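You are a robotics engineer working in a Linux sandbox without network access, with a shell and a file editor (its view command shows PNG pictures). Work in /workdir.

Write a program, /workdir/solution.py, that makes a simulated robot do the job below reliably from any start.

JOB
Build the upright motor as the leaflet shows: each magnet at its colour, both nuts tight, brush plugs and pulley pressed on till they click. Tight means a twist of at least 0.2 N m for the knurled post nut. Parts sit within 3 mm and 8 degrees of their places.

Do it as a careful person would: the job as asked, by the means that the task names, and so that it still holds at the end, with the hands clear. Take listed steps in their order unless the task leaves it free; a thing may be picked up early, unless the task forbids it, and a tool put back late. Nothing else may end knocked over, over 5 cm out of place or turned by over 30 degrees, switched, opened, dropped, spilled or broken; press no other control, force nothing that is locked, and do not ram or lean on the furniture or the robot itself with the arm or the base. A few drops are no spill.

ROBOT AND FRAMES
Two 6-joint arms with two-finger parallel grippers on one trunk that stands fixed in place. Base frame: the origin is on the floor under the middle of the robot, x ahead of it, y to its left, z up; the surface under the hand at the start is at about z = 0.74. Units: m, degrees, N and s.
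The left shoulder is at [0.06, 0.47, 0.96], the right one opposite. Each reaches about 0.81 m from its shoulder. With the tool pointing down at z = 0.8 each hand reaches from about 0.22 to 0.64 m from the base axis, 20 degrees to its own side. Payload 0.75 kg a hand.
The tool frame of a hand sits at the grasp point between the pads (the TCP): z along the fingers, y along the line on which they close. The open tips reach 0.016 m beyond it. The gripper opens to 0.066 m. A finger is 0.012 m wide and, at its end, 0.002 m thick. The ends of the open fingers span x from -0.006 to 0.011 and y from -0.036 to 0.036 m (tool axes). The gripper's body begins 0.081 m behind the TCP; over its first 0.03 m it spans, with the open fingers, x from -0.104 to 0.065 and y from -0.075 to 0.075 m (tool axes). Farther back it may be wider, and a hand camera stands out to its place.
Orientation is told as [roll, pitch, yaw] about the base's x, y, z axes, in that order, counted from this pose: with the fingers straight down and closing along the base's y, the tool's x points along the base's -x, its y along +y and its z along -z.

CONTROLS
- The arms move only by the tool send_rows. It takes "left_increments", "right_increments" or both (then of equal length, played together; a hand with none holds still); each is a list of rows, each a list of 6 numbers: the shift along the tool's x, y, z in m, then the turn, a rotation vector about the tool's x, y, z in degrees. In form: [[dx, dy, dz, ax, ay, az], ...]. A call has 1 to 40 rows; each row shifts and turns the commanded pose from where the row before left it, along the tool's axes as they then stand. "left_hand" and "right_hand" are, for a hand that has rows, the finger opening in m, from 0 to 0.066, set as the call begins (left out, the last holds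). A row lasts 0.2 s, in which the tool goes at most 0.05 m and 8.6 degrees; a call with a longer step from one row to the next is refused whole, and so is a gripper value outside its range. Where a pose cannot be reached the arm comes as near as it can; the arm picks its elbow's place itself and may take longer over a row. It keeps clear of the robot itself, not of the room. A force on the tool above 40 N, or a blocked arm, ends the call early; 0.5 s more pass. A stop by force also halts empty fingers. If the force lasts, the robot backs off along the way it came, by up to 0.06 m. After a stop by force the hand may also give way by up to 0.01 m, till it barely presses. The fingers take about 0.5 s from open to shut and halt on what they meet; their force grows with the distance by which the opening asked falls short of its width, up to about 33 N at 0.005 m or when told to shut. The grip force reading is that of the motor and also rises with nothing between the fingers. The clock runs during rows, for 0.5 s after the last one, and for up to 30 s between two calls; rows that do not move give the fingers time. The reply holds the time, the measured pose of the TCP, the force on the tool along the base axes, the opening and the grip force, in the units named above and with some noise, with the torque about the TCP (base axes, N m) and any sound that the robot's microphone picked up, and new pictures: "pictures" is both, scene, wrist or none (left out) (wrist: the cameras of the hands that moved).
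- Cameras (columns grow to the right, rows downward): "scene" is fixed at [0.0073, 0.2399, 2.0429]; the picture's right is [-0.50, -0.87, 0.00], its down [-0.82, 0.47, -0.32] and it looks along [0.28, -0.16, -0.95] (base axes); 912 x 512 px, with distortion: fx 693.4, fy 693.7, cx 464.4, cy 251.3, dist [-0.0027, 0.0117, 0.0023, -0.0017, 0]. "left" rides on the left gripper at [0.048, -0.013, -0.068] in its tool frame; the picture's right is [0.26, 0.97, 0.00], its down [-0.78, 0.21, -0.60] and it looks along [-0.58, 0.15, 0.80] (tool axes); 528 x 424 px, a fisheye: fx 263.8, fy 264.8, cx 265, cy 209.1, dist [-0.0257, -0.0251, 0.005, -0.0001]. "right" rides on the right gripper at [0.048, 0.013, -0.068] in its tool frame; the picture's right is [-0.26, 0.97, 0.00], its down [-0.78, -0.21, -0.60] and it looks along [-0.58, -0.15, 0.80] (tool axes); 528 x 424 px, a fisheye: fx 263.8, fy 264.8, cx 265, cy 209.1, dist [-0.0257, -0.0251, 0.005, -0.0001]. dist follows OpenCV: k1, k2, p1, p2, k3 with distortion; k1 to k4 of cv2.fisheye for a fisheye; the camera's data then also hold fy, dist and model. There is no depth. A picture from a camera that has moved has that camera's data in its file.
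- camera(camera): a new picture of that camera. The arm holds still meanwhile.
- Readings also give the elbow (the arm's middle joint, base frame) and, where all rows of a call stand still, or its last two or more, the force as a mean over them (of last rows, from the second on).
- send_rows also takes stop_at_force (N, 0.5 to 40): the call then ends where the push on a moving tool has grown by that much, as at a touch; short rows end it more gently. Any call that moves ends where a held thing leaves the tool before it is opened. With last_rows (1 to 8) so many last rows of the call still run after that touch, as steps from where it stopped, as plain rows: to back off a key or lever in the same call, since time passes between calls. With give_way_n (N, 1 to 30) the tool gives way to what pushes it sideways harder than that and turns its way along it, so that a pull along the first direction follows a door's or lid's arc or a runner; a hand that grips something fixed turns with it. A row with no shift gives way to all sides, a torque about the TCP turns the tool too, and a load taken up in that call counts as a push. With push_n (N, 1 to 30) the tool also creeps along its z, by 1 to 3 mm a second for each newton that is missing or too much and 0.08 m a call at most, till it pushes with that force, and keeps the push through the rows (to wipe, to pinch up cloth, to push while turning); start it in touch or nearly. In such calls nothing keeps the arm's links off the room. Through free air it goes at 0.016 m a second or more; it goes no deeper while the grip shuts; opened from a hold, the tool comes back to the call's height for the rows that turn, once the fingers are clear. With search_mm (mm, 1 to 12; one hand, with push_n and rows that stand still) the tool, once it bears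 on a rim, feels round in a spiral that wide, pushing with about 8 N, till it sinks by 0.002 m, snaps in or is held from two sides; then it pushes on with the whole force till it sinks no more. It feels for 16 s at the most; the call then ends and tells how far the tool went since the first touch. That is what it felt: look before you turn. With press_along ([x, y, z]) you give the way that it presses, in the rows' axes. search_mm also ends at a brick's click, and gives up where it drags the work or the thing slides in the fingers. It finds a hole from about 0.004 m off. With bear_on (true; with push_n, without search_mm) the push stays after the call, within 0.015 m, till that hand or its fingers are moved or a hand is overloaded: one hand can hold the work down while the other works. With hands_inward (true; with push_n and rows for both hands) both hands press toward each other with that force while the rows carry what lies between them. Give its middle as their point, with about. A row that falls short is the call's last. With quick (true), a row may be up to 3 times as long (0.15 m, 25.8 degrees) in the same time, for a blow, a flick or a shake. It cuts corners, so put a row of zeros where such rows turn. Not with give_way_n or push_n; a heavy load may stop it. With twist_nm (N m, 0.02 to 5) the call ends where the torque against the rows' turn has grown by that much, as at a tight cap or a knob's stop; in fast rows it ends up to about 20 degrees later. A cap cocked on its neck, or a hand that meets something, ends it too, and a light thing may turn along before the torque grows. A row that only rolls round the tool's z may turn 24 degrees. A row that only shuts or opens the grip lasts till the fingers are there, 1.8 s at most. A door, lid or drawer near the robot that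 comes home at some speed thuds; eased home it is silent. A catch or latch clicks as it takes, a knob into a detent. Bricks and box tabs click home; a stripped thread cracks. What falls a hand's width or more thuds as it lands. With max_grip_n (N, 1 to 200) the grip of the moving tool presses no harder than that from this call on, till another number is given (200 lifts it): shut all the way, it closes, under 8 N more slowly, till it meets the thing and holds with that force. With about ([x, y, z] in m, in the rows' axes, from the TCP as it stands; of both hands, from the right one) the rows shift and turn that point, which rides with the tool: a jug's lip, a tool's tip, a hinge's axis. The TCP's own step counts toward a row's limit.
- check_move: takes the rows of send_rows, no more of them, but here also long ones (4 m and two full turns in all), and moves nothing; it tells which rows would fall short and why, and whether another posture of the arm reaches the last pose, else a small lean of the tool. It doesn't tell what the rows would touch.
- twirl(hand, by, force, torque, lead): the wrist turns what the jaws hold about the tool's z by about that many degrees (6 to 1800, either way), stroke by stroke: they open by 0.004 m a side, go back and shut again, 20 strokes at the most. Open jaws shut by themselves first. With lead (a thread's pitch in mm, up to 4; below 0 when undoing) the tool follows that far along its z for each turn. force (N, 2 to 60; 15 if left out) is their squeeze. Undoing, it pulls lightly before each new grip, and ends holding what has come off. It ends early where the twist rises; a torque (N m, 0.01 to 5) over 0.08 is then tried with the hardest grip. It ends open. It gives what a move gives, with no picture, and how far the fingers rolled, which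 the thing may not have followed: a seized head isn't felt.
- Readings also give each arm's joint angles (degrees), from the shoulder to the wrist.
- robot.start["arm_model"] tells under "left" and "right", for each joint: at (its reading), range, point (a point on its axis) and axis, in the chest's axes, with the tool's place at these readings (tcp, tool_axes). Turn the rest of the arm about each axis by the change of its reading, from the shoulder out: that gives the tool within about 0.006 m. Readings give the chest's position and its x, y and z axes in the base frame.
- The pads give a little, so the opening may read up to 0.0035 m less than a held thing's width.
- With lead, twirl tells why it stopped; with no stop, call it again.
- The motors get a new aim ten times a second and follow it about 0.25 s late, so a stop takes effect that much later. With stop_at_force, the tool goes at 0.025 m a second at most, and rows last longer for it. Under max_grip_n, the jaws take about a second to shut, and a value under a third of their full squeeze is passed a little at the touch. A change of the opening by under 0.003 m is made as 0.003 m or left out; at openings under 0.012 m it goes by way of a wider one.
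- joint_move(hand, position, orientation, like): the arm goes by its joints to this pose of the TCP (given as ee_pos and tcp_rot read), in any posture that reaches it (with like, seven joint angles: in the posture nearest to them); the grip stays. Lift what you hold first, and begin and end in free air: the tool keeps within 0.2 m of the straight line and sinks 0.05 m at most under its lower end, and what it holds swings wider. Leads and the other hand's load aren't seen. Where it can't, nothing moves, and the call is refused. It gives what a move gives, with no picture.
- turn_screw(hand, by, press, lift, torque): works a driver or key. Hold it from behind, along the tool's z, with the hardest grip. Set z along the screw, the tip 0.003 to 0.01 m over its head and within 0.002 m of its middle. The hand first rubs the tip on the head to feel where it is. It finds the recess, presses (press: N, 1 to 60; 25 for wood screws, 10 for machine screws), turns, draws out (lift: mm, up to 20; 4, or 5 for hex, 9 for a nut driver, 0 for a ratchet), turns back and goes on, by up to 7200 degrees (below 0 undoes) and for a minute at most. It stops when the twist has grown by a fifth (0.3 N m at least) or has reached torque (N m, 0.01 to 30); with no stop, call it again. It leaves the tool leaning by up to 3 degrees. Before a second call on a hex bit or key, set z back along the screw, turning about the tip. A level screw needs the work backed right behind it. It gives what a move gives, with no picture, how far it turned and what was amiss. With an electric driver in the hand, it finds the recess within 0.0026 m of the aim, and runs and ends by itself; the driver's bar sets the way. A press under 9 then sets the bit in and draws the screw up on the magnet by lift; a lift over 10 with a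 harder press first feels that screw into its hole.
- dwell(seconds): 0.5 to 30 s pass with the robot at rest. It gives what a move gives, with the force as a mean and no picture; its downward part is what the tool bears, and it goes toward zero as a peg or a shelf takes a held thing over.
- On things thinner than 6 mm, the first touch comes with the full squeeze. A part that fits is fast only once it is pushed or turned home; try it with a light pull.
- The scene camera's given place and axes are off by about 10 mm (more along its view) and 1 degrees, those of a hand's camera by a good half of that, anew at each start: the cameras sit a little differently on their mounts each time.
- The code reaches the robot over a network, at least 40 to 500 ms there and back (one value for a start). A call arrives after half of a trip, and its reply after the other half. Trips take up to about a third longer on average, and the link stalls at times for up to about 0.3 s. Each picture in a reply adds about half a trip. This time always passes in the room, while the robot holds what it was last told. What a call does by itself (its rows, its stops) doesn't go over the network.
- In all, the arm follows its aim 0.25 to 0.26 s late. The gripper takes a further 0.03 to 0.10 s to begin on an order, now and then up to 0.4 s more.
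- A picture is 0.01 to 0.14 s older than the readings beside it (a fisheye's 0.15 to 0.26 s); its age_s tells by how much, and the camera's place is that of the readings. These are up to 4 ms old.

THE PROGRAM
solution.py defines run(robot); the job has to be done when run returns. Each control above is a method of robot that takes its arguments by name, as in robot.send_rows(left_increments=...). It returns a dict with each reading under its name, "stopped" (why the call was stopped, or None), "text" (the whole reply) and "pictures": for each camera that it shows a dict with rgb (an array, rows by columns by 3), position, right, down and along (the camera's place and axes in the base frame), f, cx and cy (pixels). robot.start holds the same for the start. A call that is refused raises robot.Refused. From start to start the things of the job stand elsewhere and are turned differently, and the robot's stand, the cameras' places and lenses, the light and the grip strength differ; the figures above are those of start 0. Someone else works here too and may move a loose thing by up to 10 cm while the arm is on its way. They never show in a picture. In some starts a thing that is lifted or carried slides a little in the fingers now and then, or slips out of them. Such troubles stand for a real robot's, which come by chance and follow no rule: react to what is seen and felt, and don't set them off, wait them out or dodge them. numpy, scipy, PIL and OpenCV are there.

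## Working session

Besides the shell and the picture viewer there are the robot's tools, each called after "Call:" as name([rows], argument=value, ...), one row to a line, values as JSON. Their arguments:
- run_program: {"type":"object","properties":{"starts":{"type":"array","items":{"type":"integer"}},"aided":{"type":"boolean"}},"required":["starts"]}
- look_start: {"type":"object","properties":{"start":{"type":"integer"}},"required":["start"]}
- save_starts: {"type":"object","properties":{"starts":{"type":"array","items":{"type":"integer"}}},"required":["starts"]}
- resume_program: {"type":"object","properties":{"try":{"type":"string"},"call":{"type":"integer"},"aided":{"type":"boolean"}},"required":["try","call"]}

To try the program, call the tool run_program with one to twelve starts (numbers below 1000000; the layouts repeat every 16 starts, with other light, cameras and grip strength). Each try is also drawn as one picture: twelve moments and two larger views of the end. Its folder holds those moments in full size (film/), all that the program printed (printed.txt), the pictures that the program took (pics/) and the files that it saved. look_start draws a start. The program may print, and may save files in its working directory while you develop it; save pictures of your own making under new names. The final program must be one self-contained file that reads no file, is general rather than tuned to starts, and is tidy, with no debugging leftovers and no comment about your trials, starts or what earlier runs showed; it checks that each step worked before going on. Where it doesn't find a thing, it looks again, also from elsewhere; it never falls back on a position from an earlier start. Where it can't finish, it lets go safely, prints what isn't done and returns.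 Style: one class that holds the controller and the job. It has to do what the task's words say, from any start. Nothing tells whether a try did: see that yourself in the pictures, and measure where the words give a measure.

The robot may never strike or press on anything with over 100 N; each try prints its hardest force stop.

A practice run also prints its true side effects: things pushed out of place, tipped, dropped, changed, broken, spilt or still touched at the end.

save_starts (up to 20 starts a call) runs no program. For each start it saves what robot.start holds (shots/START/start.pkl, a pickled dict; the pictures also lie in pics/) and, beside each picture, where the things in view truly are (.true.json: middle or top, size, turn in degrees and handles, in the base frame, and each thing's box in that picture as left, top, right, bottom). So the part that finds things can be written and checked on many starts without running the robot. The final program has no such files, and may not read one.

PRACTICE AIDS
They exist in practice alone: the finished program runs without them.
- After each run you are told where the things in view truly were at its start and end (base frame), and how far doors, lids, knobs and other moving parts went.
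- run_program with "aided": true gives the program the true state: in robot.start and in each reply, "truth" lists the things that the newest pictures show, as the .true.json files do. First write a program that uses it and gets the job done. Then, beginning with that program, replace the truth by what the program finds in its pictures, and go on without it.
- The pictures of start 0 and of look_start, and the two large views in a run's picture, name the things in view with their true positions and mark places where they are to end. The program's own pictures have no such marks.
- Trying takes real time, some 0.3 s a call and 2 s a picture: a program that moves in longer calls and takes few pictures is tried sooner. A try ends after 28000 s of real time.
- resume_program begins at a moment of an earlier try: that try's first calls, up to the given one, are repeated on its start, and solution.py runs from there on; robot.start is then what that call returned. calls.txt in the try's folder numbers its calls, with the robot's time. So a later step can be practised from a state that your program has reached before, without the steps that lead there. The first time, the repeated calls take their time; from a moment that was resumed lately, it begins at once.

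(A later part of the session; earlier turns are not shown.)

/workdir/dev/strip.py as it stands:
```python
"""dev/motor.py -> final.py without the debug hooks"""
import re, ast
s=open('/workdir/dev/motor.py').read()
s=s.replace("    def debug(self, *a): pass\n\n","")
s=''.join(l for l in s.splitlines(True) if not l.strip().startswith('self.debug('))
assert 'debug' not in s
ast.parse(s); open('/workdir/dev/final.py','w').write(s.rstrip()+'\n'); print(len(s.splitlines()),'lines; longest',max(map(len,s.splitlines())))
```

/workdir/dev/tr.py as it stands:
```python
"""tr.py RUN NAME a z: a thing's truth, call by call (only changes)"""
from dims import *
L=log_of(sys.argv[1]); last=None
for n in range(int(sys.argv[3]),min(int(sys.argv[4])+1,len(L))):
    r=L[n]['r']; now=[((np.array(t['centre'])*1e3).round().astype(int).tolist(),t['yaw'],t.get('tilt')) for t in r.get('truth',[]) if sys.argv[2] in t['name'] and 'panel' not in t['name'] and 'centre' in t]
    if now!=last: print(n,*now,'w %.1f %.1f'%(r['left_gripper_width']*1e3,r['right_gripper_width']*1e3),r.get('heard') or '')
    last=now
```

Call:
run_program(starts=[23,26,60,77,46,31], aided=true)

```text
start 23: the program ran to its end; ended at 1986 s after 692 calls; force stops 1, the hardest at 48 N; side effects: none; picture: runs/038_start23/film.png
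truly, at the start (base frame, m): steel yoke ring middle [0.29, -0.111, 0.756], turned -84.0 degrees; red magnet middle [0.34, 0.04, 0.759], turned 112.0 degrees; blue magnet middle [0.307, 0.086, 0.759], turned 60.0 degrees; copper armature middle [0.567, -0.31, 0.789], turned -177.0 degrees; white thrust collar middle [0.585, -0.041, 0.744], turned -95.0 degrees; brown bearing bridge middle [0.493, 0.092, 0.744], turned -93.0 degrees; knurled post nut middle [0.368, -0.209, 0.746], turned -73.0 degrees; knurled post nut middle [0.286, -0.245, 0.746], turned 156.0 degrees; black brush plug middle [0.568, -0.084, 0.746], turned -121.0 degrees; black brush plug middle [0.444, -0.195, 0.746], turned -99.0 degrees; yellow drive pulley middle [0.384, -0.293, 0.746], turned -133.0 degrees; blue mailer right inner wall middle [0.377, 0.236, 0.741], turned to 0.0 degrees (shut 90.0, open 0.0); motor foot middle [0.4, -0.09, 0.786], turned -90.0 degrees; blue mailer right wall top middle [0.377, 0.27, 0.741], turned to 0.0 degrees (shut 90.0, open 0.0); blue mailer right outer wall middle [0.377, 0.305, 0.741], turned to 0.0 degrees (shut 90.0, open 0.0); blue mailer right front ear middle [0.285, 0.313, 0.741], turned to -0.0 degrees (shut 90.0, open 0.0)
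truly, at the end (base frame, m): steel yoke ring middle [0.398, -0.091, 0.77], turned -86.0 degrees; red magnet middle [0.399, -0.072, 0.776], turned 87.0 degrees; blue magnet middle [0.397, -0.109, 0.776], turned -91.0 degrees; copper armature middle [0.398, -0.09, 0.804], turned -116.0 degrees; brown bearing bridge middle [0.399, -0.091, 0.819], turned -91.0 degrees; knurled post nut middle [0.399, -0.044, 0.829], turned -83.0 degrees; knurled post nut middle [0.398, -0.136, 0.829], turned 127.0 degrees; black brush plug middle [0.399, -0.076, 0.822], turned -87.0 degrees; black brush plug middle [0.399, -0.105, 0.822], turned 103.0 degrees; yellow drive pulley middle [0.398, -0.09, 0.846], turned -120.0 degrees; blue mailer front wall middle [0.284, 0.445, 0.741], turned to 0.0 degrees (shut 90.0, open 0.0); blue mailer middle [0.377, 0.445, 0.741], turned -90.0 degrees; blue mailer right front ear middle [0.285, 0.313, 0.741], turned to -0.0 degrees (shut 90.0, open 0.0); blue mailer right outer wall middle [0.377, 0.305, 0.741], turned to 0.0 degrees (shut 90.0, open 0.0); blue mailer left front ear middle [0.285, 0.577, 0.741], turned to -0.0 degrees (shut 90.0, open 0.0); blue mailer back wall middle [0.47, 0.445, 0.741], turned to -0.0 degrees (shut 90.0, open 0.0)
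truly, parts that move: blue mailer right inner wall turns from 90 (shut) to 0 (open) degrees: 0 at the start, 0 to 0 on the way, 0 at the end; blue mailer right wall top turns from 90 (shut) to 0 (open) degrees: 0 at the start, 0 to 0 on the way, 0 at the end; blue mailer right outer wall turns from 90 (shut) to 0 (open) degrees: 0 at the start, 0 to 0 on the way, 0 at the end; blue mailer right front ear turns from 90 (shut) to 0 (open) degrees: -0 at the start, -0 to -0 on the way, -0 at the end; blue mailer front wall turns from 90 (shut) to 0 (open) degrees: 0 at the start, 0 to 0 on the way, 0 at the end; blue mailer left front ear turns from 90 (shut) to 0 (open) degrees: -0 at the start, -0 to -0 on the way, -0 at the end; blue mailer right back ear turns from 90 (shut) to 0 (open) degrees: 0 at the start, 0 to 0 on the way, 0 at the end; blue mailer right lid wing turns from 90 (shut) to 0 (open) degrees: 0 at the start, 0 to 0 on the way, 0 at the end
right nut: the right nut was not gripped well
left plug: the left plug is not where it was
left plug: the left plug is not where it was
right plug: the right plug has turned between the fingers
The motor is built.
time 1985.6 calls 693

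start 26: the program ran to its end; ended at 1854 s after 628 calls; force stops 0; side effects: none; picture: runs/038_start26/film.png
truly, at the start (base frame, m): steel yoke ring middle [0.546, 0.088, 0.756], turned 78.0 degrees; red magnet middle [0.361, 0.14, 0.759], turned 66.0 degrees; blue magnet middle [0.262, 0.144, 0.759], turned 158.0 degrees; copper armature middle [0.42, -0.129, 0.789], turned -120.0 degrees; white thrust collar middle [0.319, 0.019, 0.744], turned 106.0 degrees; brown bearing bridge middle [0.441, 0.197, 0.744], turned 168.0 degrees; knurled post nut middle [0.359, -0.154, 0.746], turned 122.0 degrees; knurled post nut middle [0.306, -0.105, 0.746], turned 169.0 degrees; black brush plug middle [0.572, -0.176, 0.746], turned -122.0 degrees; black brush plug middle [0.476, -0.107, 0.746], turned -117.0 degrees; yellow drive pulley middle [0.484, -0.189, 0.746], turned 92.0 degrees; motor foot middle [0.4, 0.01, 0.786], turned -90.0 degrees; drilled parts block middle [0.535, -0.09, 0.751], turned -90.0 degrees; blue mailer right inner wall middle [0.377, 0.336, 0.741], turned to 0.0 degrees (shut 90.0, open 0.0); blue mailer right wall top middle [0.377, 0.37, 0.741], turned to 0.0 degrees (shut 90.0, open 0.0)
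truly, at the end (base frame, m): steel yoke ring middle [0.4, 0.009, 0.77], turned 63.0 degrees; red magnet middle [0.4, 0.028, 0.776], turned 89.0 degrees; blue magnet middle [0.4, -0.009, 0.776], turned -88.0 degrees; copper armature middle [0.4, 0.01, 0.804], turned -89.0 degrees; brown bearing bridge middle [0.399, 0.009, 0.819], turned 90.0 degrees; knurled post nut middle [0.4, 0.056, 0.829], turned -171.0 degrees; knurled post nut middle [0.399, -0.036, 0.829], turned 50.0 degrees; black brush plug middle [0.399, -0.005, 0.822], turned 46.0 degrees; black brush plug middle [0.399, 0.024, 0.822], turned -105.0 degrees; yellow drive pulley middle [0.4, 0.01, 0.846], turned 165.0 degrees; blue mailer right front ear middle [0.285, 0.413, 0.741], turned to -0.0 degrees (shut 90.0, open 0.0); blue mailer right outer wall middle [0.377, 0.405, 0.741], turned to 0.0 degrees (shut 90.0, open 0.0); blue mailer right wall top middle [0.377, 0.37, 0.741], turned to 0.0 degrees (shut 90.0, open 0.0); blue mailer right inner wall middle [0.377, 0.336, 0.741], turned to 0.0 degrees (shut 90.0, open 0.0); blue mailer front wall middle [0.284, 0.545, 0.741], turned to 0.0 degrees (shut 90.0, open 0.0); blue mailer middle [0.377, 0.545, 0.741], turned -90.0 degrees
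truly, parts that move: blue mailer right inner wall turns from 90 (shut) to 0 (open) degrees: 0 at the start, 0 to 0 on the way, 0 at the end; blue mailer right wall top turns from 90 (shut) to 0 (open) degrees: 0 at the start, 0 to 0 on the way, 0 at the end; blue mailer right front ear turns from 90 (shut) to 0 (open) degrees: -0 at the start, -0 to -0 on the way, -0 at the end; blue mailer right outer wall turns from 90 (shut) to 0 (open) degrees: 0 at the start, 0 to 0 on the way, 0 at the end; blue mailer right back ear turns from 90 (shut) to 0 (open) degrees: 0 at the start, 0 to 0 on the way, 0 at the end; blue mailer front wall turns from 90 (shut) to 0 (open) degrees: 0 at the start, 0 to 0 on the way, 0 at the end; blue mailer right lid wing turns from 90 (shut) to 0 (open) degrees: 0 at the start, 0 to 0 on the way, 0 at the end
right nut: the right nut is not between the fingers any more
pulley: the pulley does not go in
The motor is built.
time 1854.1 calls 629

start 60: the program ran to its end; ended at 1655 s after 604 calls; force stops 0; side effects: none; picture: runs/038_start60/film.png
truly, at the start (base frame, m): steel yoke ring middle [0.54, 0.241, 0.756], turned -108.0 degrees; red magnet middle [0.392, 0.115, 0.759], turned -14.0 degrees; blue magnet middle [0.312, -0.136, 0.759], turned -79.0 degrees; copper armature middle [0.478, 0.115, 0.789], turned -38.0 degrees; white thrust collar middle [0.29, -0.212, 0.744], turned 1.0 degrees; brown bearing bridge middle [0.577, 0.057, 0.744], turned -115.0 degrees; knurled post nut middle [0.489, -0.192, 0.746], turned 13.0 degrees; knurled post nut middle [0.347, -0.236, 0.746], turned -175.0 degrees; black brush plug middle [0.661, -0.253, 0.746], turned -118.0 degrees; black brush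 plug middle [0.54, -0.253, 0.746], turned -159.0 degrees; yellow drive pulley middle [0.464, -0.241, 0.746], turned -115.0 degrees; motor foot middle [0.45, -0.04, 0.786], turned -90.0 degrees; blue mailer right inner wall middle [0.427, 0.286, 0.741], turned to 0.0 degrees (shut 90.0, open 0.0); drilled parts block middle [0.585, -0.14, 0.751], turned -90.0 degrees; blue mailer right wall top middle [0.427, 0.32, 0.741], turned to 0.0 degrees (shut 90.0, open 0.0)
truly, at the end (base frame, m): steel yoke ring middle [0.45, -0.039, 0.77], turned -102.0 degrees; red magnet middle [0.449, -0.021, 0.776], turned 93.0 degrees; blue magnet middle [0.451, -0.058, 0.776], turned -86.0 degrees; copper armature middle [0.45, -0.039, 0.804], turned -35.0 degrees; brown bearing bridge middle [0.45, -0.04, 0.819], turned -90.0 degrees; knurled post nut middle [0.45, -0.085, 0.829], turned 5.0 degrees; knurled post nut middle [0.449, 0.007, 0.829], turned 103.0 degrees; black brush plug middle [0.45, -0.054, 0.822], turned 81.0 degrees; black brush plug middle [0.449, -0.025, 0.822], turned -105.0 degrees; yellow drive pulley middle [0.45, -0.039, 0.846], turned -85.0 degrees; blue mailer right front ear middle [0.335, 0.363, 0.741], turned to -0.0 degrees (shut 90.0, open 0.0); blue mailer front wall middle [0.334, 0.495, 0.741], turned to 0.0 degrees (shut 90.0, open 0.0); blue mailer right outer wall middle [0.427, 0.355, 0.741], turned to 0.0 degrees (shut 90.0, open 0.0); blue mailer middle [0.427, 0.495, 0.741], turned -90.0 degrees; blue mailer right wall top middle [0.427, 0.32, 0.741], turned to 0.0 degrees (shut 90.0, open 0.0); blue mailer right inner wall middle [0.427, 0.286, 0.741], turned to 0.0 degrees (shut 90.0, open 0.0)
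truly, parts that move: blue mailer right inner wall turns from 90 (shut) to 0 (open) degrees: 0 at the start, 0 to 0 on the way, 0 at the end; blue mailer right wall top turns from 90 (shut) to 0 (open) degrees: 0 at the start, 0 to 0 on the way, 0 at the end; blue mailer right front ear turns from 90 (shut) to 0 (open) degrees: -0 at the start, -0 to -0 on the way, -0 at the end; blue mailer right outer wall turns from 90 (shut) to 0 (open) degrees: 0 at the start, 0 to 0 on the way, 0 at the end; blue mailer right back ear turns from 90 (shut) to 0 (open) degrees: 0 at the start, 0 to 0 on the way, 0 at the end; blue mailer front wall turns from 90 (shut) to 0 (open) degrees: 0 at the start, 0 to 0 on the way, 0 at the end; blue mailer right lid wing turns from 90 (shut) to 0 (open) degrees: 0 at the start, 0 to 0 on the way, 0 at the end
left plug: the left plug is not where it was
The motor is built.
time 1655.2 calls 605

start 77: the program ran to its end; ended at 1691 s after 660 calls; force stops 0; side effects: none; picture: runs/038_start77/film.png
truly, at the start (base frame, m): steel yoke ring middle [0.481, 0.305, 0.756], turned 70.0 degrees; red magnet middle [0.411, 0.301, 0.759], turned -25.0 degrees; blue magnet middle [0.383, 0.246, 0.759], turned 140.0 degrees; copper armature middle [0.442, 0.219, 0.789], turned 11.0 degrees; white thrust collar middle [0.434, 0.006, 0.744], turned -47.0 degrees; brown bearing bridge middle [0.636, 0.235, 0.744], turned -106.0 degrees; knurled post nut middle [0.408, 0.079, 0.746], turned -29.0 degrees; knurled post nut middle [0.426, -0.046, 0.746], turned -65.0 degrees; black brush plug middle [0.492, 0.002, 0.746], turned -137.0 degrees; black brush plug middle [0.662, -0.088, 0.746], turned -25.0 degrees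; yellow drive pulley middle [0.506, -0.063, 0.746], turned -150.0 degrees; blue mailer right inner wall middle [0.477, 0.436, 0.741], turned to 0.0 degrees (shut 90.0, open 0.0); blue mailer right wall top middle [0.477, 0.47, 0.741], turned to 0.0 degrees (shut 90.0, open 0.0); blue mailer right outer wall middle [0.477, 0.505, 0.741], turned to 0.0 degrees (shut 90.0, open 0.0); blue mailer right front ear middle [0.385, 0.513, 0.741], turned to -0.0 degrees (shut 90.0, open 0.0); blue mailer right back ear middle [0.569, 0.513, 0.741], turned to 0.0 degrees (shut 90.0, open 0.0)
truly, at the end (base frame, m): steel yoke ring middle [0.496, 0.109, 0.77], turned 25.0 degrees; red magnet middle [0.497, 0.127, 0.776], turned 88.0 degrees; blue magnet middle [0.495, 0.09, 0.776], turned -93.0 degrees; copper armature middle [0.497, 0.108, 0.804], turned -50.0 degrees; brown bearing bridge middle [0.497, 0.108, 0.819], turned -93.0 degrees; knurled post nut middle [0.495, 0.063, 0.829], turned 4.0 degrees; knurled post nut middle [0.499, 0.154, 0.829], turned -55.0 degrees; black brush plug middle [0.496, 0.094, 0.822], turned 70.0 degrees; black brush plug middle [0.497, 0.123, 0.822], turned 143.0 degrees; yellow drive pulley middle [0.497, 0.108, 0.846], turned -123.0 degrees; blue mailer right front ear middle [0.385, 0.513, 0.741], turned to -0.0 degrees (shut 90.0, open 0.0); blue mailer right inner wall middle [0.477, 0.436, 0.741], turned to 0.0 degrees (shut 90.0, open 0.0); blue mailer right wall top middle [0.477, 0.47, 0.741], turned to 0.0 degrees (shut 90.0, open 0.0); blue mailer right outer wall middle [0.477, 0.505, 0.741], turned to 0.0 degrees (shut 90.0, open 0.0); blue mailer front wall middle [0.384, 0.645, 0.741], turned to 0.0 degrees (shut 90.0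, open 0.0); blue mailer right back ear middle [0.569, 0.513, 0.741], turned to 0.0 degrees (shut 90.0, open 0.0)
truly, parts that move: blue mailer right inner wall turns from 90 (shut) to 0 (open) degrees: 0 at the start, 0 to 0 on the way, 0 at the end; blue mailer right wall top turns from 90 (shut) to 0 (open) degrees: 0 at the start, 0 to 0 on the way, 0 at the end; blue mailer right outer wall turns from 90 (shut) to 0 (open) degrees: 0 at the start, 0 to 0 on the way, 0 at the end; blue mailer right front ear turns from 90 (shut) to 0 (open) degrees: -0 at the start, -0 to -0 on the way, -0 at the end; blue mailer right back ear turns from 90 (shut) to 0 (open) degrees: 0 at the start, 0 to 0 on the way, 0 at the end; blue mailer front wall turns from 90 (shut) to 0 (open) degrees: 0 at the start, 0 to 0 on the way, 0 at the end; blue mailer right lid wing turns from 90 (shut) to 0 (open) degrees: 0 at the start, 0 to 0 on the way, 0 at the end
collar: the collar is not where it was
The motor is built.
time 1690.6 calls 661

start 46: the program ran to its end; ended at 1409 s after 541 calls; force stops 0; side effects: none; picture: runs/038_start46/film.png
truly, at the start (base frame, m): steel yoke ring middle [0.307, 0.088, 0.756], turned 74.0 degrees; red magnet middle [0.418, 0.125, 0.759], turned 68.0 degrees; blue magnet middle [0.382, 0.036, 0.759], turned -123.0 degrees; copper armature middle [0.526, -0.023, 0.789], turned -37.0 degrees; white thrust collar middle [0.335, -0.189, 0.744], turned 72.0 degrees; brown bearing bridge middle [0.553, 0.091, 0.744], turned 136.0 degrees; knurled post nut middle [0.25, -0.129, 0.746], turned 21.0 degrees; knurled post nut middle [0.31, -0.308, 0.746], turned -162.0 degrees; black brush plug middle [0.542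, -0.154, 0.761], turned 87.0 degrees; black brush plug middle [0.479, -0.171, 0.746], turned 69.0 degrees; yellow drive pulley middle [0.398, -0.284, 0.746], turned -41.0 degrees; motor foot middle [0.4, -0.09, 0.786], turned -90.0 degrees; blue mailer right inner wall middle [0.377, 0.236, 0.741], turned to 0.0 degrees (shut 90.0, open 0.0); blue mailer right wall top middle [0.377, 0.27, 0.741], turned to 0.0 degrees (shut 90.0, open 0.0); blue mailer right outer wall middle [0.377, 0.305, 0.741], turned to 0.0 degrees (shut 90.0, open 0.0); blue mailer right front ear middle [0.285, 0.313, 0.741], turned to -0.0 degrees (shut 90.0, open 0.0)
truly, at the end (base frame, m): steel yoke ring middle [0.397, -0.089, 0.77], turned 78.0 degrees; red magnet middle [0.396, -0.071, 0.776], turned 93.0 degrees; blue magnet middle [0.398, -0.107, 0.776], turned -88.0 degrees; copper armature middle [0.398, -0.089, 0.804], turned 12.0 degrees; brown bearing bridge middle [0.398, -0.089, 0.819], turned 92.0 degrees; knurled post nut middle [0.399, -0.135, 0.829], turned -1.0 degrees; knurled post nut middle [0.396, -0.043, 0.829], turned 116.0 degrees; black brush plug middle [0.398, -0.103, 0.822], turned 149.0 degrees; black brush plug middle [0.397, -0.074, 0.822], turned -73.0 degrees; yellow drive pulley middle [0.398, -0.089, 0.846], turned -25.0 degrees; blue mailer front wall middle [0.284, 0.445, 0.741], turned to 0.0 degrees (shut 90.0, open 0.0); blue mailer middle [0.377, 0.445, 0.741], turned -90.0 degrees; blue mailer right front ear middle [0.285, 0.313, 0.741], turned to -0.0 degrees (shut 90.0, open 0.0); blue mailer right outer wall middle [0.377, 0.305, 0.741], turned to 0.0 degrees (shut 90.0, open 0.0); blue mailer right wall top middle [0.377, 0.27, 0.741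], turned to 0.0 degrees (shut 90.0, open 0.0); blue mailer left front ear middle [0.285, 0.577, 0.741], turned to -0.0 degrees (shut 90.0, open 0.0)
truly, parts that move: blue mailer right inner wall turns from 90 (shut) to 0 (open) degrees: 0 at the start, 0 to 0 on the way, 0 at the end; blue mailer right wall top turns from 90 (shut) to 0 (open) degrees: 0 at the start, 0 to 0 on the way, 0 at the end; blue mailer right outer wall turns from 90 (shut) to 0 (open) degrees: 0 at the start, 0 to 0 on the way, 0 at the end; blue mailer right front ear turns from 90 (shut) to 0 (open) degrees: -0 at the start, -0 to -0 on the way, -0 at the end; blue mailer front wall turns from 90 (shut) to 0 (open) degrees: 0 at the start, 0 to 0 on the way, 0 at the end; blue mailer left front ear turns from 90 (shut) to 0 (open) degrees: -0 at the start, -0 to -0 on the way, -0 at the end; blue mailer right back ear turns from 90 (shut) to 0 (open) degrees: 0 at the start, 0 to 0 on the way, 0 at the end; blue mailer right lid wing turns from 90 (shut) to 0 (open) degrees: 0 at the start, 0 to 0 on the way, 0 at the end
bridge: the bridge is not where it was
The motor is built.
time 1409.2 calls 542

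start 31: the program ran to its end; ended at 1441 s after 574 calls; force stops 0; side effects: none; picture: runs/038_start31/film.png
truly, at the start (base frame, m): steel yoke ring middle [0.464, 0.195, 0.756], turned -67.0 degrees; red magnet middle [0.441, 0.276, 0.759], turned 73.0 degrees; blue magnet middle [0.303, 0.107, 0.759], turned -97.0 degrees; copper armature middle [0.498, -0.129, 0.789], turned 131.0 degrees; white thrust collar middle [0.388, 0.289, 0.744], turned -5.0 degrees; brown bearing bridge middle [0.535, 0.179, 0.744], turned -89.0 degrees; knurled post nut middle [0.3, -0.019, 0.746], turned 62.0 degrees; knurled post nut middle [0.321, -0.11, 0.746], turned -96.0 degrees; black brush plug middle [0.571, 0.081, 0.746], turned 94.0 degrees; black brush plug middle [0.521, -0.036, 0.746], turned -21.0 degrees; yellow drive pulley middle [0.448, -0.063, 0.746], turned -48.0 degrees; blue mailer right inner wall middle [0.427, 0.386, 0.741], turned to 0.0 degrees (shut 90.0, open 0.0); blue mailer right wall top middle [0.427, 0.42, 0.741], turned to 0.0 degrees (shut 90.0, open 0.0); blue mailer right outer wall middle [0.427, 0.455, 0.741], turned to 0.0 degrees (shut 90.0, open 0.0); blue mailer right front ear middle [0.335, 0.463, 0.741], turned to -0.0 degrees (shut 90.0, open 0.0); motor foot middle [0.45, 0.06, 0.786], turned -90.0 degrees
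truly, at the end (base frame, m): steel yoke ring middle [0.442, 0.057, 0.77], turned -105.0 degrees; red magnet middle [0.443, 0.076, 0.776], turned 86.0 degrees; blue magnet middle [0.44, 0.038, 0.776], turned -94.0 degrees; copper armature middle [0.443, 0.058, 0.804], turned 124.0 degrees; brown bearing bridge middle [0.443, 0.057, 0.819], turned -96.0 degrees; knurled post nut middle [0.447, 0.103, 0.829], turned 113.0 degrees; knurled post nut middle [0.439, 0.012, 0.829], turned -77.0 degrees; black brush plug middle [0.444, 0.072, 0.822], turned -80.0 degrees; black brush plug middle [0.441, 0.043, 0.822], turned 103.0 degrees; yellow drive pulley middle [0.443, 0.058, 0.846], turned -83.0 degrees; blue mailer right front ear middle [0.335, 0.463, 0.741], turned to -0.0 degrees (shut 90.0, open 0.0); blue mailer right wall top middle [0.427, 0.42, 0.741], turned to 0.0 degrees (shut 90.0, open 0.0); blue mailer right outer wall middle [0.427, 0.455, 0.741], turned to 0.0 degrees (shut 90.0, open 0.0); blue mailer right inner wall middle [0.427, 0.386, 0.741], turned to 0.0 degrees (shut 90.0, open 0.0); blue mailer front wall middle [0.334, 0.595, 0.741], turned to 0.0 degrees (shut 90.0, open 0.0); blue mailer middle [0.427, 0.595, 0.741], turned -90.0 degrees
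truly, parts that move: blue mailer right inner wall turns from 90 (shut) to 0 (open) degrees: 0 at the start, 0 to 0 on the way, 0 at the end; blue mailer right wall top turns from 90 (shut) to 0 (open) degrees: 0 at the start, 0 to 0 on the way, 0 at the end; blue mailer right outer wall turns from 90 (shut) to 0 (open) degrees: 0 at the start, 0 to 0 on the way, 0 at the end; blue mailer right front ear turns from 90 (shut) to 0 (open) degrees: -0 at the start, -0 to -0 on the way, -0 at the end; blue mailer front wall turns from 90 (shut) to 0 (open) degrees: 0 at the start, 0 to 0 on the way, 0 at the end; blue mailer right back ear turns from 90 (shut) to 0 (open) degrees: 0 at the start, 0 to 0 on the way, 0 at the end; blue mailer right lid wing turns from 90 (shut) to 0 (open) degrees: 0 at the start, 0 to 0 on the way, 0 at the end
The motor is built.
time 1440.7 calls 575
```

```bash
cd /workdir; cp -r src src_038; for r in 23 26 60 77 46; do echo == $r; W=130 dev/g 038_start$r 0 999 "MISHAP|stopped the|stopped.*force"; done
```

```text
== 23
332 MISHAP the right nut was not gripped well
456 MISHAP the left plug is not where it was
470 MISHAP the left plug is not where it was
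506 stopped  3 (right hand): the force on the tool passed its limit at 48 N (the readings are from after the stop)
625 MISHAP the right plug has turned between the fingers
== 26
324 MISHAP the right nut is not between the fingers any more
586 MISHAP the pulley does not go in
== 60
466 MISHAP the left plug is not where it was
== 77
164 MISHAP the collar is not where it was
== 46
235 MISHAP the bridge is not where it was
```

```bash
cd /workdir && W=160 dev/g 038_start23 320 360 ; ./py dev/tr.py 038_start23 nut 320 345; echo; W=160 dev/g 038_start23 448 520; ./py dev/tr.py 038_start23 plug 448 520
```

```text
322 foot sup 0.86 n 218 [0.4 -0.44 0.02 0. 0. 0.15]
322 placed sup 0.90 n 142 [-0.21 0.36 0.63 -0.08 0.03 -0.]
322 DONE left nut t=947 [('knurled p', [399, -44, 829], -82.0, 0), ('knurled p', [286, -245, 746], 156.0, 0), ('motor foo', [399, -90, 786], -90.0, 0)]
322 route right nut [('r', 0.1), ('r', 0.2)] 5.0 5.0 24.2
325 rest sup 0.82 n 132 right nut [0.53 -0.39 -0.04 0. -0. -0.]
328 rest sup 0.86 n 138 right nut [0.08 -0.45 -0.12 0. 0. -0.]
330 at grasp [1.26 -0.79 0.42 -0.07 -0.06 0.27] -0.3 -3.06 49.9 [-2.5, -2.6, 2.7]
331 shut 0.0 26.0 [-2.4, -3.0, 1.4]
332 MISHAP the right nut was not gripped well
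341 spotted sup 0.68 n 311 right nut 0.63 [-159.01 -231.29 6.67] 0.0
341 route right nut [('r', 0.3), ('r', 1.1)] 15.0 15.0 24.2
343 rest sup 0.96 n 122 right nut [0.19 -0.95 -0.14 -0. -0. -0.]
346 rest sup 0.86 n 129 right nut [-0.13 0.07 -0.03 -0. -0. 0.]
348 at grasp [0.65 -0.21 0.24 -0.03 0.09 0.06] -0.06 -2.25 50.6 [-1.4, -1.6, 1.6]
349 shut 23.5 32.9 [-3.3, -2.5, 1.4]
351 held sup 0.86 n 120 [-0.58 -0.16 0. -0.03 -0. 0.02] loose [-0.58 -0.16 0.02] slide 0.0 False
355 held sup 0.79 n 122 [-0.05 0.06 0. -0.04 -0. 0.02] loose [-0.05 0.09 -0.19] slide 0.0 False
355 foot sup 0.84 n 159 [-0.43 0.92 -0. -0. 0. -0.11]
358 held sup 0.79 n 122 [0.02 -0.01 0. -0.05 -0. 0.03] loose [0.01 0.03 -0.15] slide 0.0 False
358 foot sup 0.85 n 163 [-0.22 -0.21 0.01 -0. -0. 0.06]
359 dry [-0.39 0.74 6.31]
360 peck 92.15 [0. 0.] [0.26 0.07 -2.9] [2.4, 0.4, 7.9] 23.5
320 ([399, -44, 829], -82.0, 0) ([286, -245, 746], 156.0, 0) w 54.2 35.5 
328 ([399, -44, 829], -82.0, 0) ([285, -248, 747], 156.0, 0) w 54.2 49.9 
329 ([399, -44, 829], -82.0, 0) ([244, -323, 746], 154.0, 0) w 54.2 49.9 

448 route left plug [('r', 3.5), ('r', 3.4)] 45.0 45.0 13
452 rest sup 0.66 n 109 left plug [0.26 -2.54 -6.58 0.5 0. 0.]
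456 rest sup 0.47 n 97 left plug [0.33 0.28 -0.85 0.73 0. 0.]
456 MISHAP the left plug is not where it was
465 spotted sup 0.67 n 282 left plug 0.65 [89.67 -207.51 6.67] 90.0
465 route left plug [('r', 6.5), ('r', 3.4)] 45.0 45.0 13
468 rest sup 0.69 n 111 left plug [0.26 -2.1 -2.97 -0.2 -0. -0.]
470 rest sup 0.52 n 94 left plug [0.29 -0.81 -1.14 -1.02 0. 0.]
470 MISHAP the left plug is not where it was
479 spotted sup 0.74 n 285 left plug 0.72 [89.52 -207.34 6.67] 90.0
479 route left plug [('r', 2.2), ('r', 8.4)] 30.0 60.0 13
482 rest sup 0.79 n 122 left plug [0.18 -1.78 -1.88 -0.54 -0. -0.]
484 rest sup 0.72 n 116 left plug [0.31 0.22 0.1 -0.05 -0. -0.]
487 unsettled [-0.21 -0.54 -1.99 0.19 0.04 0.3]
487 at grasp [-0.22 -0.5 -1.98 0.19 0.04 0.3] 1.83 -1.34 38.4 [-5.4, -2.8, 11.3]
488 shut 11.5 32.7 [-4.4, -2.0, 9.6]
490 held sup 0.84 n 76 [-1.5 -0.77 -0. -0.05 -0. -0.09] loose [-1.46 -0.29 -3.34] slide 0.0 False
494 held sup 0.80 n 73 [0.07 -0.04 0. 0.03 -0. 0.05] loose [0.11 0.42 -1.57] slide 0.0 False
494 foot sup 0.83 n 292 [1.48 0.02 0.69 0.02 0. -0.2]
494 host sup 0.90 n 85 bridge [-0.34 -0.22 0.04 0. -0. -0.02]
497 held sup 0.80 n 71 [0. -0.02 -0. 0.03 -0. 0.06] loose [0.04 0.39 -0.89] slide 0.0 False
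497 foot sup 0.79 n 296 [0.12 -0.26 0.12 -0. -0.01 -0.2]
497 host sup 0.92 n 73 bridge [-0.34 -0.22 0. 0. 0. 0.08]
498 dry [0.01 0.39 6.97]
499 peck 83.98 [0. 0.] [-1. 1.39 -5.96] [-1.1, -0.5, 3.4] 11.5
500 lower 65.68 [0.09 0.56 1.43] [-1.7, -1.7, 5.5]
501 press 5 [0.61 14.75 86.13] [0.0, -1.8, 13.8]
502 press 10 [0.97 14.59 85.07] [-4.4, -3.8, 16.6]
503 press 15 [1.08 14.66 84.76] [-4.5, -4.2, 22.2]
504 press 20 [1.63 14.97 84.29] [-4.3, -4.4, 30.6]
505 press 25 [1.85 14.97 84.15] [-4.5, -4.4, 36.6]
506 stopped  3 (right hand): the force on the tool passed its limit at 48 N (the readings are from after the stop)
510 foot sup 0.81 n 511 [-0.18 -0.2 0.19 0. 0.02 0.05]
510 placed sup 0.88 n 80 [0.17 0.05 -0.75 -1.85 -0.15 0.]
514 foot sup 0.82 n 589 [-1.49 0.64 -1.05 -0.04 -0.02 0.46]
514 placed sup 0.90 n 85 [0.15 -0.17 1.7 -0.48 0.79 -0.]
518 press 5 [0.43 14.48 99.09] [-0.6, -1.2, 10.1]
519 press 10 [0.65 14.6 98.87] [-2.5, -4.2, 16.5]
520 press 15 [0.4 14.27 98.8] [-0.3, -2.5, 19.7]
448 ([486, -300, 747], -129.0, 90) ([444, -195, 746], -99.0, 90) w 54.2 39.4 
488 ([488, -297, 747], -128.0, 90) ([444, -195, 746], -99.0, 90) w 54.2 11.5 
489 ([483, -299, 759], -125.0, 91) ([444, -195, 746], -99.0, 90) w 54.2 11.5 
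491 ([439, -129, 891], -28.0, 71) ([444, -195, 746], -99.0, 90) w 54.2 11.5 
492 ([403, -77, 861], -76.0, 1) ([444, -195, 746], -99.0, 90) w 54.2 11.5 
493 ([399, -78, 854], -76.0, 0) ([444, -195, 746], -99.0, 90) w 54.2 11.5 
494 ([399, -78, 853], -76.0, 0) ([444, -195, 746], -99.0, 90) w 54.2 11.5 
495 ([399, -78, 848], -76.0, 1) ([444, -195, 746], -99.0, 90) w 54.2 11.5 
496 ([400, -78, 847], -76.0, 1) ([444, -195, 746], -99.0, 90) w 54.2 11.5 
498 ([400, -78, 848], -76.0, 1) ([444, -195, 746], -99.0, 90) w 54.2 11.5 
499 ([399, -77, 835], -76.0, 1) ([444, -195, 746], -99.0, 90) w 54.2 11.5 
500 ([399, -77, 824], -76.0, 1) ([444, -195, 746], -99.0, 90) w 54.2 11.5 
501 ([399, -77, 824], -77.0, 0) ([444, -195, 746], -99.0, 90) w 54.2 11.5 
502 ([399, -77, 823], -77.0, 1) ([444, -195, 746], -99.0, 90) w 54.2 11.5 
505 ([400, -77, 823], -77.0, 2) ([444, -195, 746], -99.0, 90) w 54.2 11.5 
506 ([399, -76, 823], -77.0, 1) ([444, -195, 746], -99.0, 90) w 54.2 11.5 
507 ([399, -77, 824], -77.0, 1) ([444, -195, 746], -99.0, 90) w 54.2 11.5 
508 ([399, -76, 823], -87.0, 0) ([444, -195, 746], -99.0, 90) w 54.2 39.4 
517 ([399, -76, 823], -87.0, 1) ([444, -195, 746], -99.0, 90) w 54.2 0.0 
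518 ([399, -76, 823], -87.0, 0) ([444, -195, 746], -99.0, 90) w 54.2 0.0 
520 ([399, -76, 823], -87.0, 1) ([444, -195, 746], -99.0, 90) w 54.2 0.0 
```

```bash
cd /workdir && W=160 dev/g 038_start60 455 480 "route|rest|MISH|spotted"; W=160 dev/g 038_start77 155 175 "route|rest|MISH|spotted";  W=160 dev/g 038_start46 228 246 "route|rest|MISH|spotted"; ./py dev/tr.py 038_start60 plug 455 475;  ./py dev/tr.py 038_start77 collar 155 175; ./py dev/tr.py 038_start46 bridge 228 246; cat show; ./show 038_start23 0452_rest 0456_rest 0470_rest
```

```text
463 route left plug [('r', 0.0), ('r', 0.3), ('r', 3.4), ('r', 3.1)] 0.0 0.0 13
466 rest sup 0.20 n 108 left plug [-0.01 3.84 15.28 10.01 0. -0.]
466 MISHAP the left plug is not where it was
475 spotted sup 0.90 n 315 left plug 0.88 [37.82 -231.75 6.87] 90.0
475 route left plug [('r', 0.0), ('r', 0.3), ('r', 3.4), ('r', 3.1)] 0.0 0.0 13
477 rest sup 0.89 n 106 left plug [-0. -0.14 -0.01 0.54 0. -0.]
479 rest sup 0.79 n 113 left plug [-0.01 -0.19 -0.05 -0.16 -0. -0.]
161 route collar [('l', 0.4), ('l', 1.4)] 10.0 9.95 15
164 rest sup 0.00 n 100 collar [-5.1 1.11 -0. -0. 0. 0.]
164 MISHAP the collar is not where it was
173 spotted sup 0.91 n 208 collar 0.88 [-151.38 -85.37 3.58] 0.0
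173 route collar [('l', 0.0), ('l', 1.2)] 5.0 4.98 15
175 rest sup 0.92 n 98 collar [0.95 -0.66 -0.01 -0. 0. 0.]
230 route bridge [('l', 0.9), ('l', 3.3)] 25.0 24.99 28
235 rest sup 0.03 n 168 bridge [0.14 -11.86 -0.02 0. 0. -0.92]
235 MISHAP the bridge is not where it was
244 spotted sup 0.93 n 783 bridge 0.92 [169.08 252.88 3.08] 0.0
244 route bridge [('l', 1.2), ('l', 3.3)] 25.0 24.99 28
246 rest sup 0.96 n 213 bridge [0.21 -0.48 -0.28 -0. 0. 0.02]
455 ([661, -253, 746], -118.0, 90) ([540, -253, 746], -159.0, 90) w 35.6 23.8 
465 ([661, -253, 746], -118.0, 90) ([491, -271, 747], 111.0, 90) w 35.6 66.0 
155 ([434, 6, 744], -47.0, 0) w 35.1 66.0 
163 ([375, 19, 744], -51.0, 0) w 66.0 66.0 
164 ([348, 25, 744], -50.0, 0) w 66.0 66.0 
228 ([553, 91, 744], 136.0, 0) w 62.3 40.8 
234 ([566, 151, 744], 136.0, 0) w 66.0 40.8 
235 ([569, 164, 744], 135.0, 0) w 66.0 40.8 
#!/usr/bin/env python3
"""show RUN pattern... : montage of dbg pictures into v/a.png"""
import sys,glob,cv2,numpy as np
run=sorted(glob.glob(f'/workdir/runs/{sys.argv[1]}*'),key=len)[0]; fs=[f for p in sys.argv[2:] for f in sorted(glob.glob(f'{run}/dbg/*{p}*'))] if not sys.argv[2].startswith('p:') else [f for p in sys.argv[2:] for f in sorted(glob.glob(f'{run}/pics/{p[2:]}*.png'))]
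ims=[cv2.imread(f) if '/dbg/' in f else cv2.rotate(cv2.imread(f),cv2.ROTATE_180) for f in fs[:12]]; c=min(len(ims),4 if ims[0].shape[1]<500 else 3)
while len(ims)%c: ims.append(ims[0]*0)
cv2.imwrite('/workdir/v/a.png',np.vstack([np.hstack(ims[i:i+c]) for i in range(0,len(ims),c)]))
```

View /workdir/v/a.png

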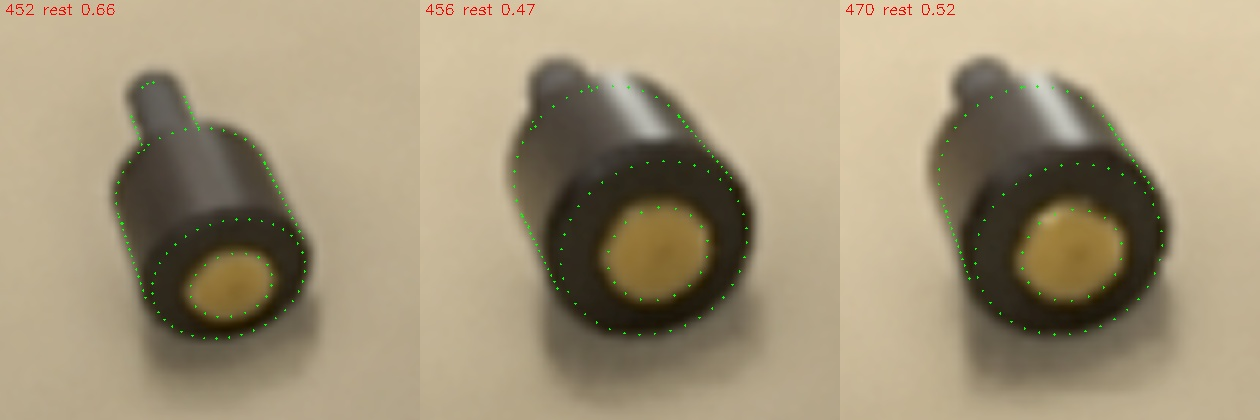

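```bash
cd /workdir && W=140 dev/g 038_start23 585 650 "route|held|peck|dry|MISH|host|set down|shut|grasp"; echo; W=140 dev/g 038_start26 305 345 "route|held|peck|dry|MISH|spotted|shut|grasp|heard";  ./py dev/tr.py 038_start26 nut 312 328 | cut -c 30-
```

```text
585 peck 83.31 [-0.3 0.9] [-0.2 0.78 -1.01] [-0.1, 1.1, 3.6] 11.5
586 peck 83.31 [0.9 -0.9] [0.82 -0.97 -0.97] [1.2, -0.3, 3.9] 11.5
587 peck 83.31 [0.6 1.5] [-0.48 0.71 -0.95] [0.0, 0.8, 4.9] 11.5
588 peck 83.31 [0.6 1.5] [0.94 1.22 -0.87] [1.7, -0.7, 4.9] 11.5
592 held sup 0.89 n 65 [-0.16 0.11 0. -0.59 0.03 -0.32] loose [-0.25 0.27 0.06] slide -0.0 True
592 host sup 0.90 n 55 bridge [-0.59 -0.28 -0. 0. 0. 0.22]
595 held sup 0.83 n 68 [-0. 0.29 0. -2.48 0.04 -0.83] loose [-0.09 0.44 -0.07] slide -0.0 True
595 host sup 0.92 n 53 bridge [-0.59 -0.31 0.02 0. 0. 0.06]
597 held sup 0.79 n 67 [0.04 0.12 0. -1.29 0.43 -0.54] loose [-0.04 0.27 0.03] slide -0.0 True
597 host sup 0.82 n 55 bridge [-0.7 -0.19 -0.05 0. 0. 0.05]
598 dry [-1.22 -0.03 5.05]
599 peck 83.13 [0. 0.] [0.02 -2.47 -0.94] [1.9, -1.8, 6.6] 11.5
601 peck 83.13 [0. 0.] [0.1 -1.31 -1.3] [0.8, 0.3, 7.3] 11.5
602 peck 83.13 [0. 0.3] [-0.36 0.73 -1.] [0.8, -0.4, 6.0] 11.5
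604 peck 83.13 [0.9 0.] [1.53 -0.84 -1.2] [0.2, 1.8, 8.2] 11.5
606 peck 83.13 [0.6 0.] [0.12 -0.7 -1.1] [-0.5, 2.6, 7.8] 11.5
607 peck 83.13 [0.9 0.6] [0.71 1.25 -1.02] [1.2, 1.6, 6.6] 11.5
609 peck 83.13 [-1.2 -0.3] [-0.49 -0.95 -1.38] [-1.2, 2.4, 9.4] 11.5
611 peck 83.13 [-1.5 0.3] [-1.11 1.42 -1.46] [-1.9, 5.6, 9.8] 11.5
613 peck 83.13 [-1.5 0.] [-0.5 -0.59 -1.6] [-1.0, 3.7, 9.6] 11.5
617 held sup 0.86 n 58 [0.3 -0.05 0. 0.68 3.08 -0.45] loose [0.23 0.16 0.49] slide 0.0 True
617 host sup 0.88 n 53 bridge [1.27 -0.14 -0.05 -0. 0. 0.16]
619 held sup 0.79 n 68 [1.06 -0.05 0. 0.48 9.77 -0.15] loose [1.04 0.02 -0.85] slide 0.0 True
619 host sup 0.78 n 56 bridge [0.04 -0.06 -0.13 -0. 0. -0.07]
625 held sup 0.81 n 67 [-0.03 0.02 0. -0.4 -0.09 0.03] loose [-0.05 0.14 -0.04] slide 0.0 True
625 host sup 0.79 n 50 bridge [-0.07 -0.29 -0. 0. 0. 0.03]
625 MISHAP the right plug has turned between the fingers
628 held sup 0.71 n 68 [-1.51 -0.07 0. 1.28 -14.22 -0.15] loose [-1.63 0.12 0.55] slide 0.0 True
632 set down [2.52 0.55 -1.01 -0.27 -0.31 -0.43]
634 route right plug [('l', 6.9), ('l', 3.2)] 50.0 40.02 13
642 at grasp [-0.62 1.59 0.18 0.09 0.1 0.14] 0.35 -0.7 38.9 [1.0, -0.3, 0.7]
643 shut 11.5 33.5 [0.1, -0.1, 1.1]
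645 held sup 0.67 n 71 [-1.52 0.01 0. -0. 0. -0.] loose [-1.52 -0.01 -0.15] slide 0.0 False
650 held sup 0.86 n 67 [-0.33 0.14 0. 0.01 -0. -0.01] loose [-0.42 0.31 1.45] slide -0.0 False
650 host sup 0.84 n 54 bridge [-0.58 -0.29 0.02 0. 0. -0.04]

310 route right nut [('r', 0.0), ('r', 0.1)] 5.0 5.0 24.2
319 at grasp [0.38 1.03 0.13 0.01 0.24 0.19] -0.17 -2.71 49.9 [-1.7, -3.9, 2.5]
320 shut 23.5 24.8 [0.4, -1.1, 3.8]
322 held sup 0.83 n 133 [-1.58 -0.12 0. -0.01 0. 0.01] loose [-1.58 -0.31 1.08] slide 0.0 False
323 stopped  7 (right hand): the held thing left the tool
324 MISHAP the right nut is not between the fingers any more
333 spotted sup 0.93 n 349 right nut 0.91 [-100.27 -122.38 6.31] 0.0
333 route right nut [('r', 0.0), ('r', 0.7)] 5.0 5.0 24.2
339 at grasp [0.31 -0.82 0.91 -0.21 0.03 -0.02] -0.88 -2.78 49.9 [-2.8, -3.0, 1.9]
340 shut 23.5 25.5 [-3.5, -4.0, 2.2]
342 held sup 0.88 n 131 [-0.25 -0.1 -0. -0.06 0. 0.07] loose [-0.24 -0.18 0.42] slide 0.0 False
345 held sup 0.78 n 132 [0.09 -0.07 0. 0.07 -0. -0.08] loose [0.09 -0.07 -0.2] slide -0.0 False
0) ([306, -105, 746], 169.0, 0) w 35.7 50.4 
0) ([307, -103, 747], 169.0, 0) w 35.7 23.5 
0) ([303, -108, 766], 169.0, 1) w 35.7 23.5 
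0) ([301, -113, 746], 161.0, 0) w 35.7 0.0 
```

```bash
cd /workdir && W=125 dev/g 038_start26 510 625 "route|held|peck|MISH|host|shut|lower"
```

```text
515 route pulley [('r', 0.1), ('r', 0.6)] 10.0 9.96 28
524 shut 26.9 24.8 [-5.9, -4.7, 6.3]
526 held sup 0.75 n 151 [-0.25 -0.15 0. -0.08 -0. 0.15] loose [-0.24 -0.26 0.61] slide 0.0 False
531 held sup 0.85 n 146 [0.08 0.07 0. -0.11 0. 0.21] loose [0.09 -0.09 0.59] slide -0.0 False
531 host sup 0.72 n 82 armature [-0.06 0.02 0. -2.54 2.42 -0.]
535 held sup 0.85 n 146 [-0.01 -0. 0. -0.07 -0. 0.13] loose [-0.01 -0.18 0.38] slide -0.0 False
535 host sup 0.71 n 100 armature [-0.05 0.06 0.04 -2.03 2.13 0.]
537 peck 112.37 [0. 0.] [0.51 1.96 0.43] [3.1, 2.6, 11.3] 26.6
538 peck 112.37 [0. 0.] [1.29 0.56 0.48] [2.8, 2.8, 10.6] 26.6
539 peck 112.37 [-0.3 -0.3] [0.48 -0.28 0.39] [2.4, 3.4, 10.5] 26.6
540 peck 112.37 [-0.6 -0.3] [-1.14 -2.27 0.19] [0.8, 1.5, 12.7] 26.6
544 held sup 0.87 n 143 [0.02 -0.01 0. -0.01 1.46 -0.16] loose [0.03 -0.26 0.63] slide -0.0 True
544 host sup 0.63 n 108 armature [-0.03 0.03 0.01 -2.62 1.89 0.]
549 held sup 0.82 n 144 [0.02 0.03 0. -0.22 0.15 0.23] loose [0.03 -0.16 -0.03] slide -0.0 True
549 host sup 0.64 n 106 armature [-0.05 0.07 0.04 -2.01 2.04 0.]
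550 held sup 0.80 n 147 [0.08 0. 0. -0.07 0.71 0.09] loose [0.08 -0.09 -0.58] slide -0.0 True
550 host sup 0.71 n 104 armature [-0.07 0.06 0.03 -2.16 2.35 0.]
552 peck 112.39 [0. 0.] [0.61 1.21 0.32] [-1.4, -2.2, 4.3] 26.6
553 peck 112.39 [-0.3 -0.3] [0.28 0.62 0.52] [0.6, 1.0, 3.0] 26.6
554 peck 112.39 [-0.6 -0.9] [-0.46 -0.5 0.32] [-0.5, 1.0, 5.8] 26.6
555 peck 112.39 [-0.9 -1.5] [-1.03 -1.22 0.34] [-2.5, -2.5, 4.4] 26.4
556 peck 112.39 [0.9 -0.6] [0.96 -0.63 0.49] [1.9, 3.0, 6.9] 26.4
558 held sup 0.85 n 143 [-0.06 0. 0. 0.03 -0.38 -0.01] loose [-0.05 -0.14 0.03] slide 0.0 True
558 host sup 0.67 n 113 armature [-0.04 0.04 0.04 -2.8 2.08 -0.]
563 held sup 0.84 n 143 [-0.03 -0.04 0. 0.09 -0.09 -0.07] loose [-0.02 -0.22 0.22] slide 0.0 True
563 host sup 0.74 n 110 armature [-0.08 0.04 0.03 -2.81 2.24 0.]
565 peck 112.45 [0. 0.] [1.15 2.17 0.45] [3.0, 2.6, 9.0] 26.4
566 peck 112.45 [0. 0.] [-0.49 0.57 0.34] [2.3, 3.4, 10.3] 26.4
567 peck 112.45 [-0.3 -1.2] [-0.84 0.13 0.34] [0.1, -0.3, 7.8] 26.4
568 peck 112.45 [0. -1.2] [-0.2 -0.36 0.4] [1.0, 1.5, 11.9] 26.4
569 peck 112.45 [1.2 0.3] [0.1 0.57 0.39] [0.8, 1.2, 10.0] 26.4
570 peck 112.45 [-0.9 -1.8] [-1.47 -2.38 0.1] [0.3, 0.6, 12.5] 26.4
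571 peck 112.45 [1.5 0.] [2.17 0.44 0.64] [1.6, 3.0, 11.4] 26.4
575 held sup 0.80 n 143 [-0.03 -0.03 0. 0.18 0.7 -0.17] loose [-0.02 -0.21 0.1] slide 0.0 True
575 host sup 0.63 n 123 armature [-0.02 0.04 0.03 -2.64 1.87 -0.]
578 held sup 0.82 n 144 [0.06 -0.02 0. -0.01 0.45 -0.02] loose [0.07 -0.13 -0.34] slide -0.0 True
578 host sup 0.63 n 105 armature [-0.01 0.04 0.02 -2.64 2.03 0.]
580 peck 112.42 [0. 0.] [2.04 0.64 0.62] [0.2, 1.9, 2.2] 26.4
581 peck 112.42 [0. 0.] [-0.01 0.08 0.36] [3.3, 4.3, 7.9] 26.4
582 peck 112.42 [-0.9 -1.5] [-0.49 -0.88 0.16] [-0.4, 0.5, 4.9] 26.4
583 peck 112.42 [0.6 1.8] [0.78 1.14 0.17] [2.3, 3.2, 7.6] 26.4
584 peck 112.42 [-1.5 -2.1] [-1.35 -2.45 0.27] [1.5, 0.9, 7.9] 26.4
585 peck 112.42 [-1.2 0.9] [-0.91 1.11 0.43] [1.2, 1.5, 5.4] 26.4
586 peck 112.42 [0.9 -1.5] [0.45 0.46 0.18] [1.2, 3.3, 7.5] 26.4
586 MISHAP the pulley does not go in
588 held sup 0.72 n 138 [2.34 -0.1 2.97 0.72 -3.81 -0.71] loose [2.45 -0.6 5.22] slide -3.97 True
593 route pulley [('r', 0.8), ('r', 0.5)] 20.0 19.99 28
601 shut 26.2 24.5 [0.6, 0.8, 2.3]
603 held sup 0.79 n 143 [-0.46 -0.02 -0. -0.06 0. 0.16] loose [-0.43 -0.31 1.73] slide 0.0 False
607 held sup 0.81 n 143 [0.01 -0. -0. -0.01 0. 0.03] loose [0.03 -0.29 0.81] slide -0.0 False
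607 host sup 0.62 n 132 armature [-0.13 0.06 0.03 -2.95 2.59 -0.]
611 held sup 0.82 n 144 [0.02 -0.01 0. -0.01 0. 0.02] loose [0.04 -0.28 0.31] slide -0.0 False
611 host sup 0.69 n 148 armature [0.07 0.04 0.01 0.03 0.07 -0.]
615 held sup 0.82 n 144 [-0. 0.01 0. -0.01 0. 0.02] loose [0.02 -0.25 0.08] slide -0.0 False
615 host sup 0.68 n 134 armature [0.06 -0. 0.01 -0.5 0.23 0.]
617 peck 112.51 [0. 0.] [0.68 0.62 -0.73] [-0.8, -0.4, 5.4] 26.2
618 peck 112.51 [-0.3 -0.6] [-0.13 -0.54 -4.13] [1.4, 0.8, 1.6] 26.2
619 lower 97.51 [0.54 0.14 3.99] [-1.0, -1.9, 8.3]
```

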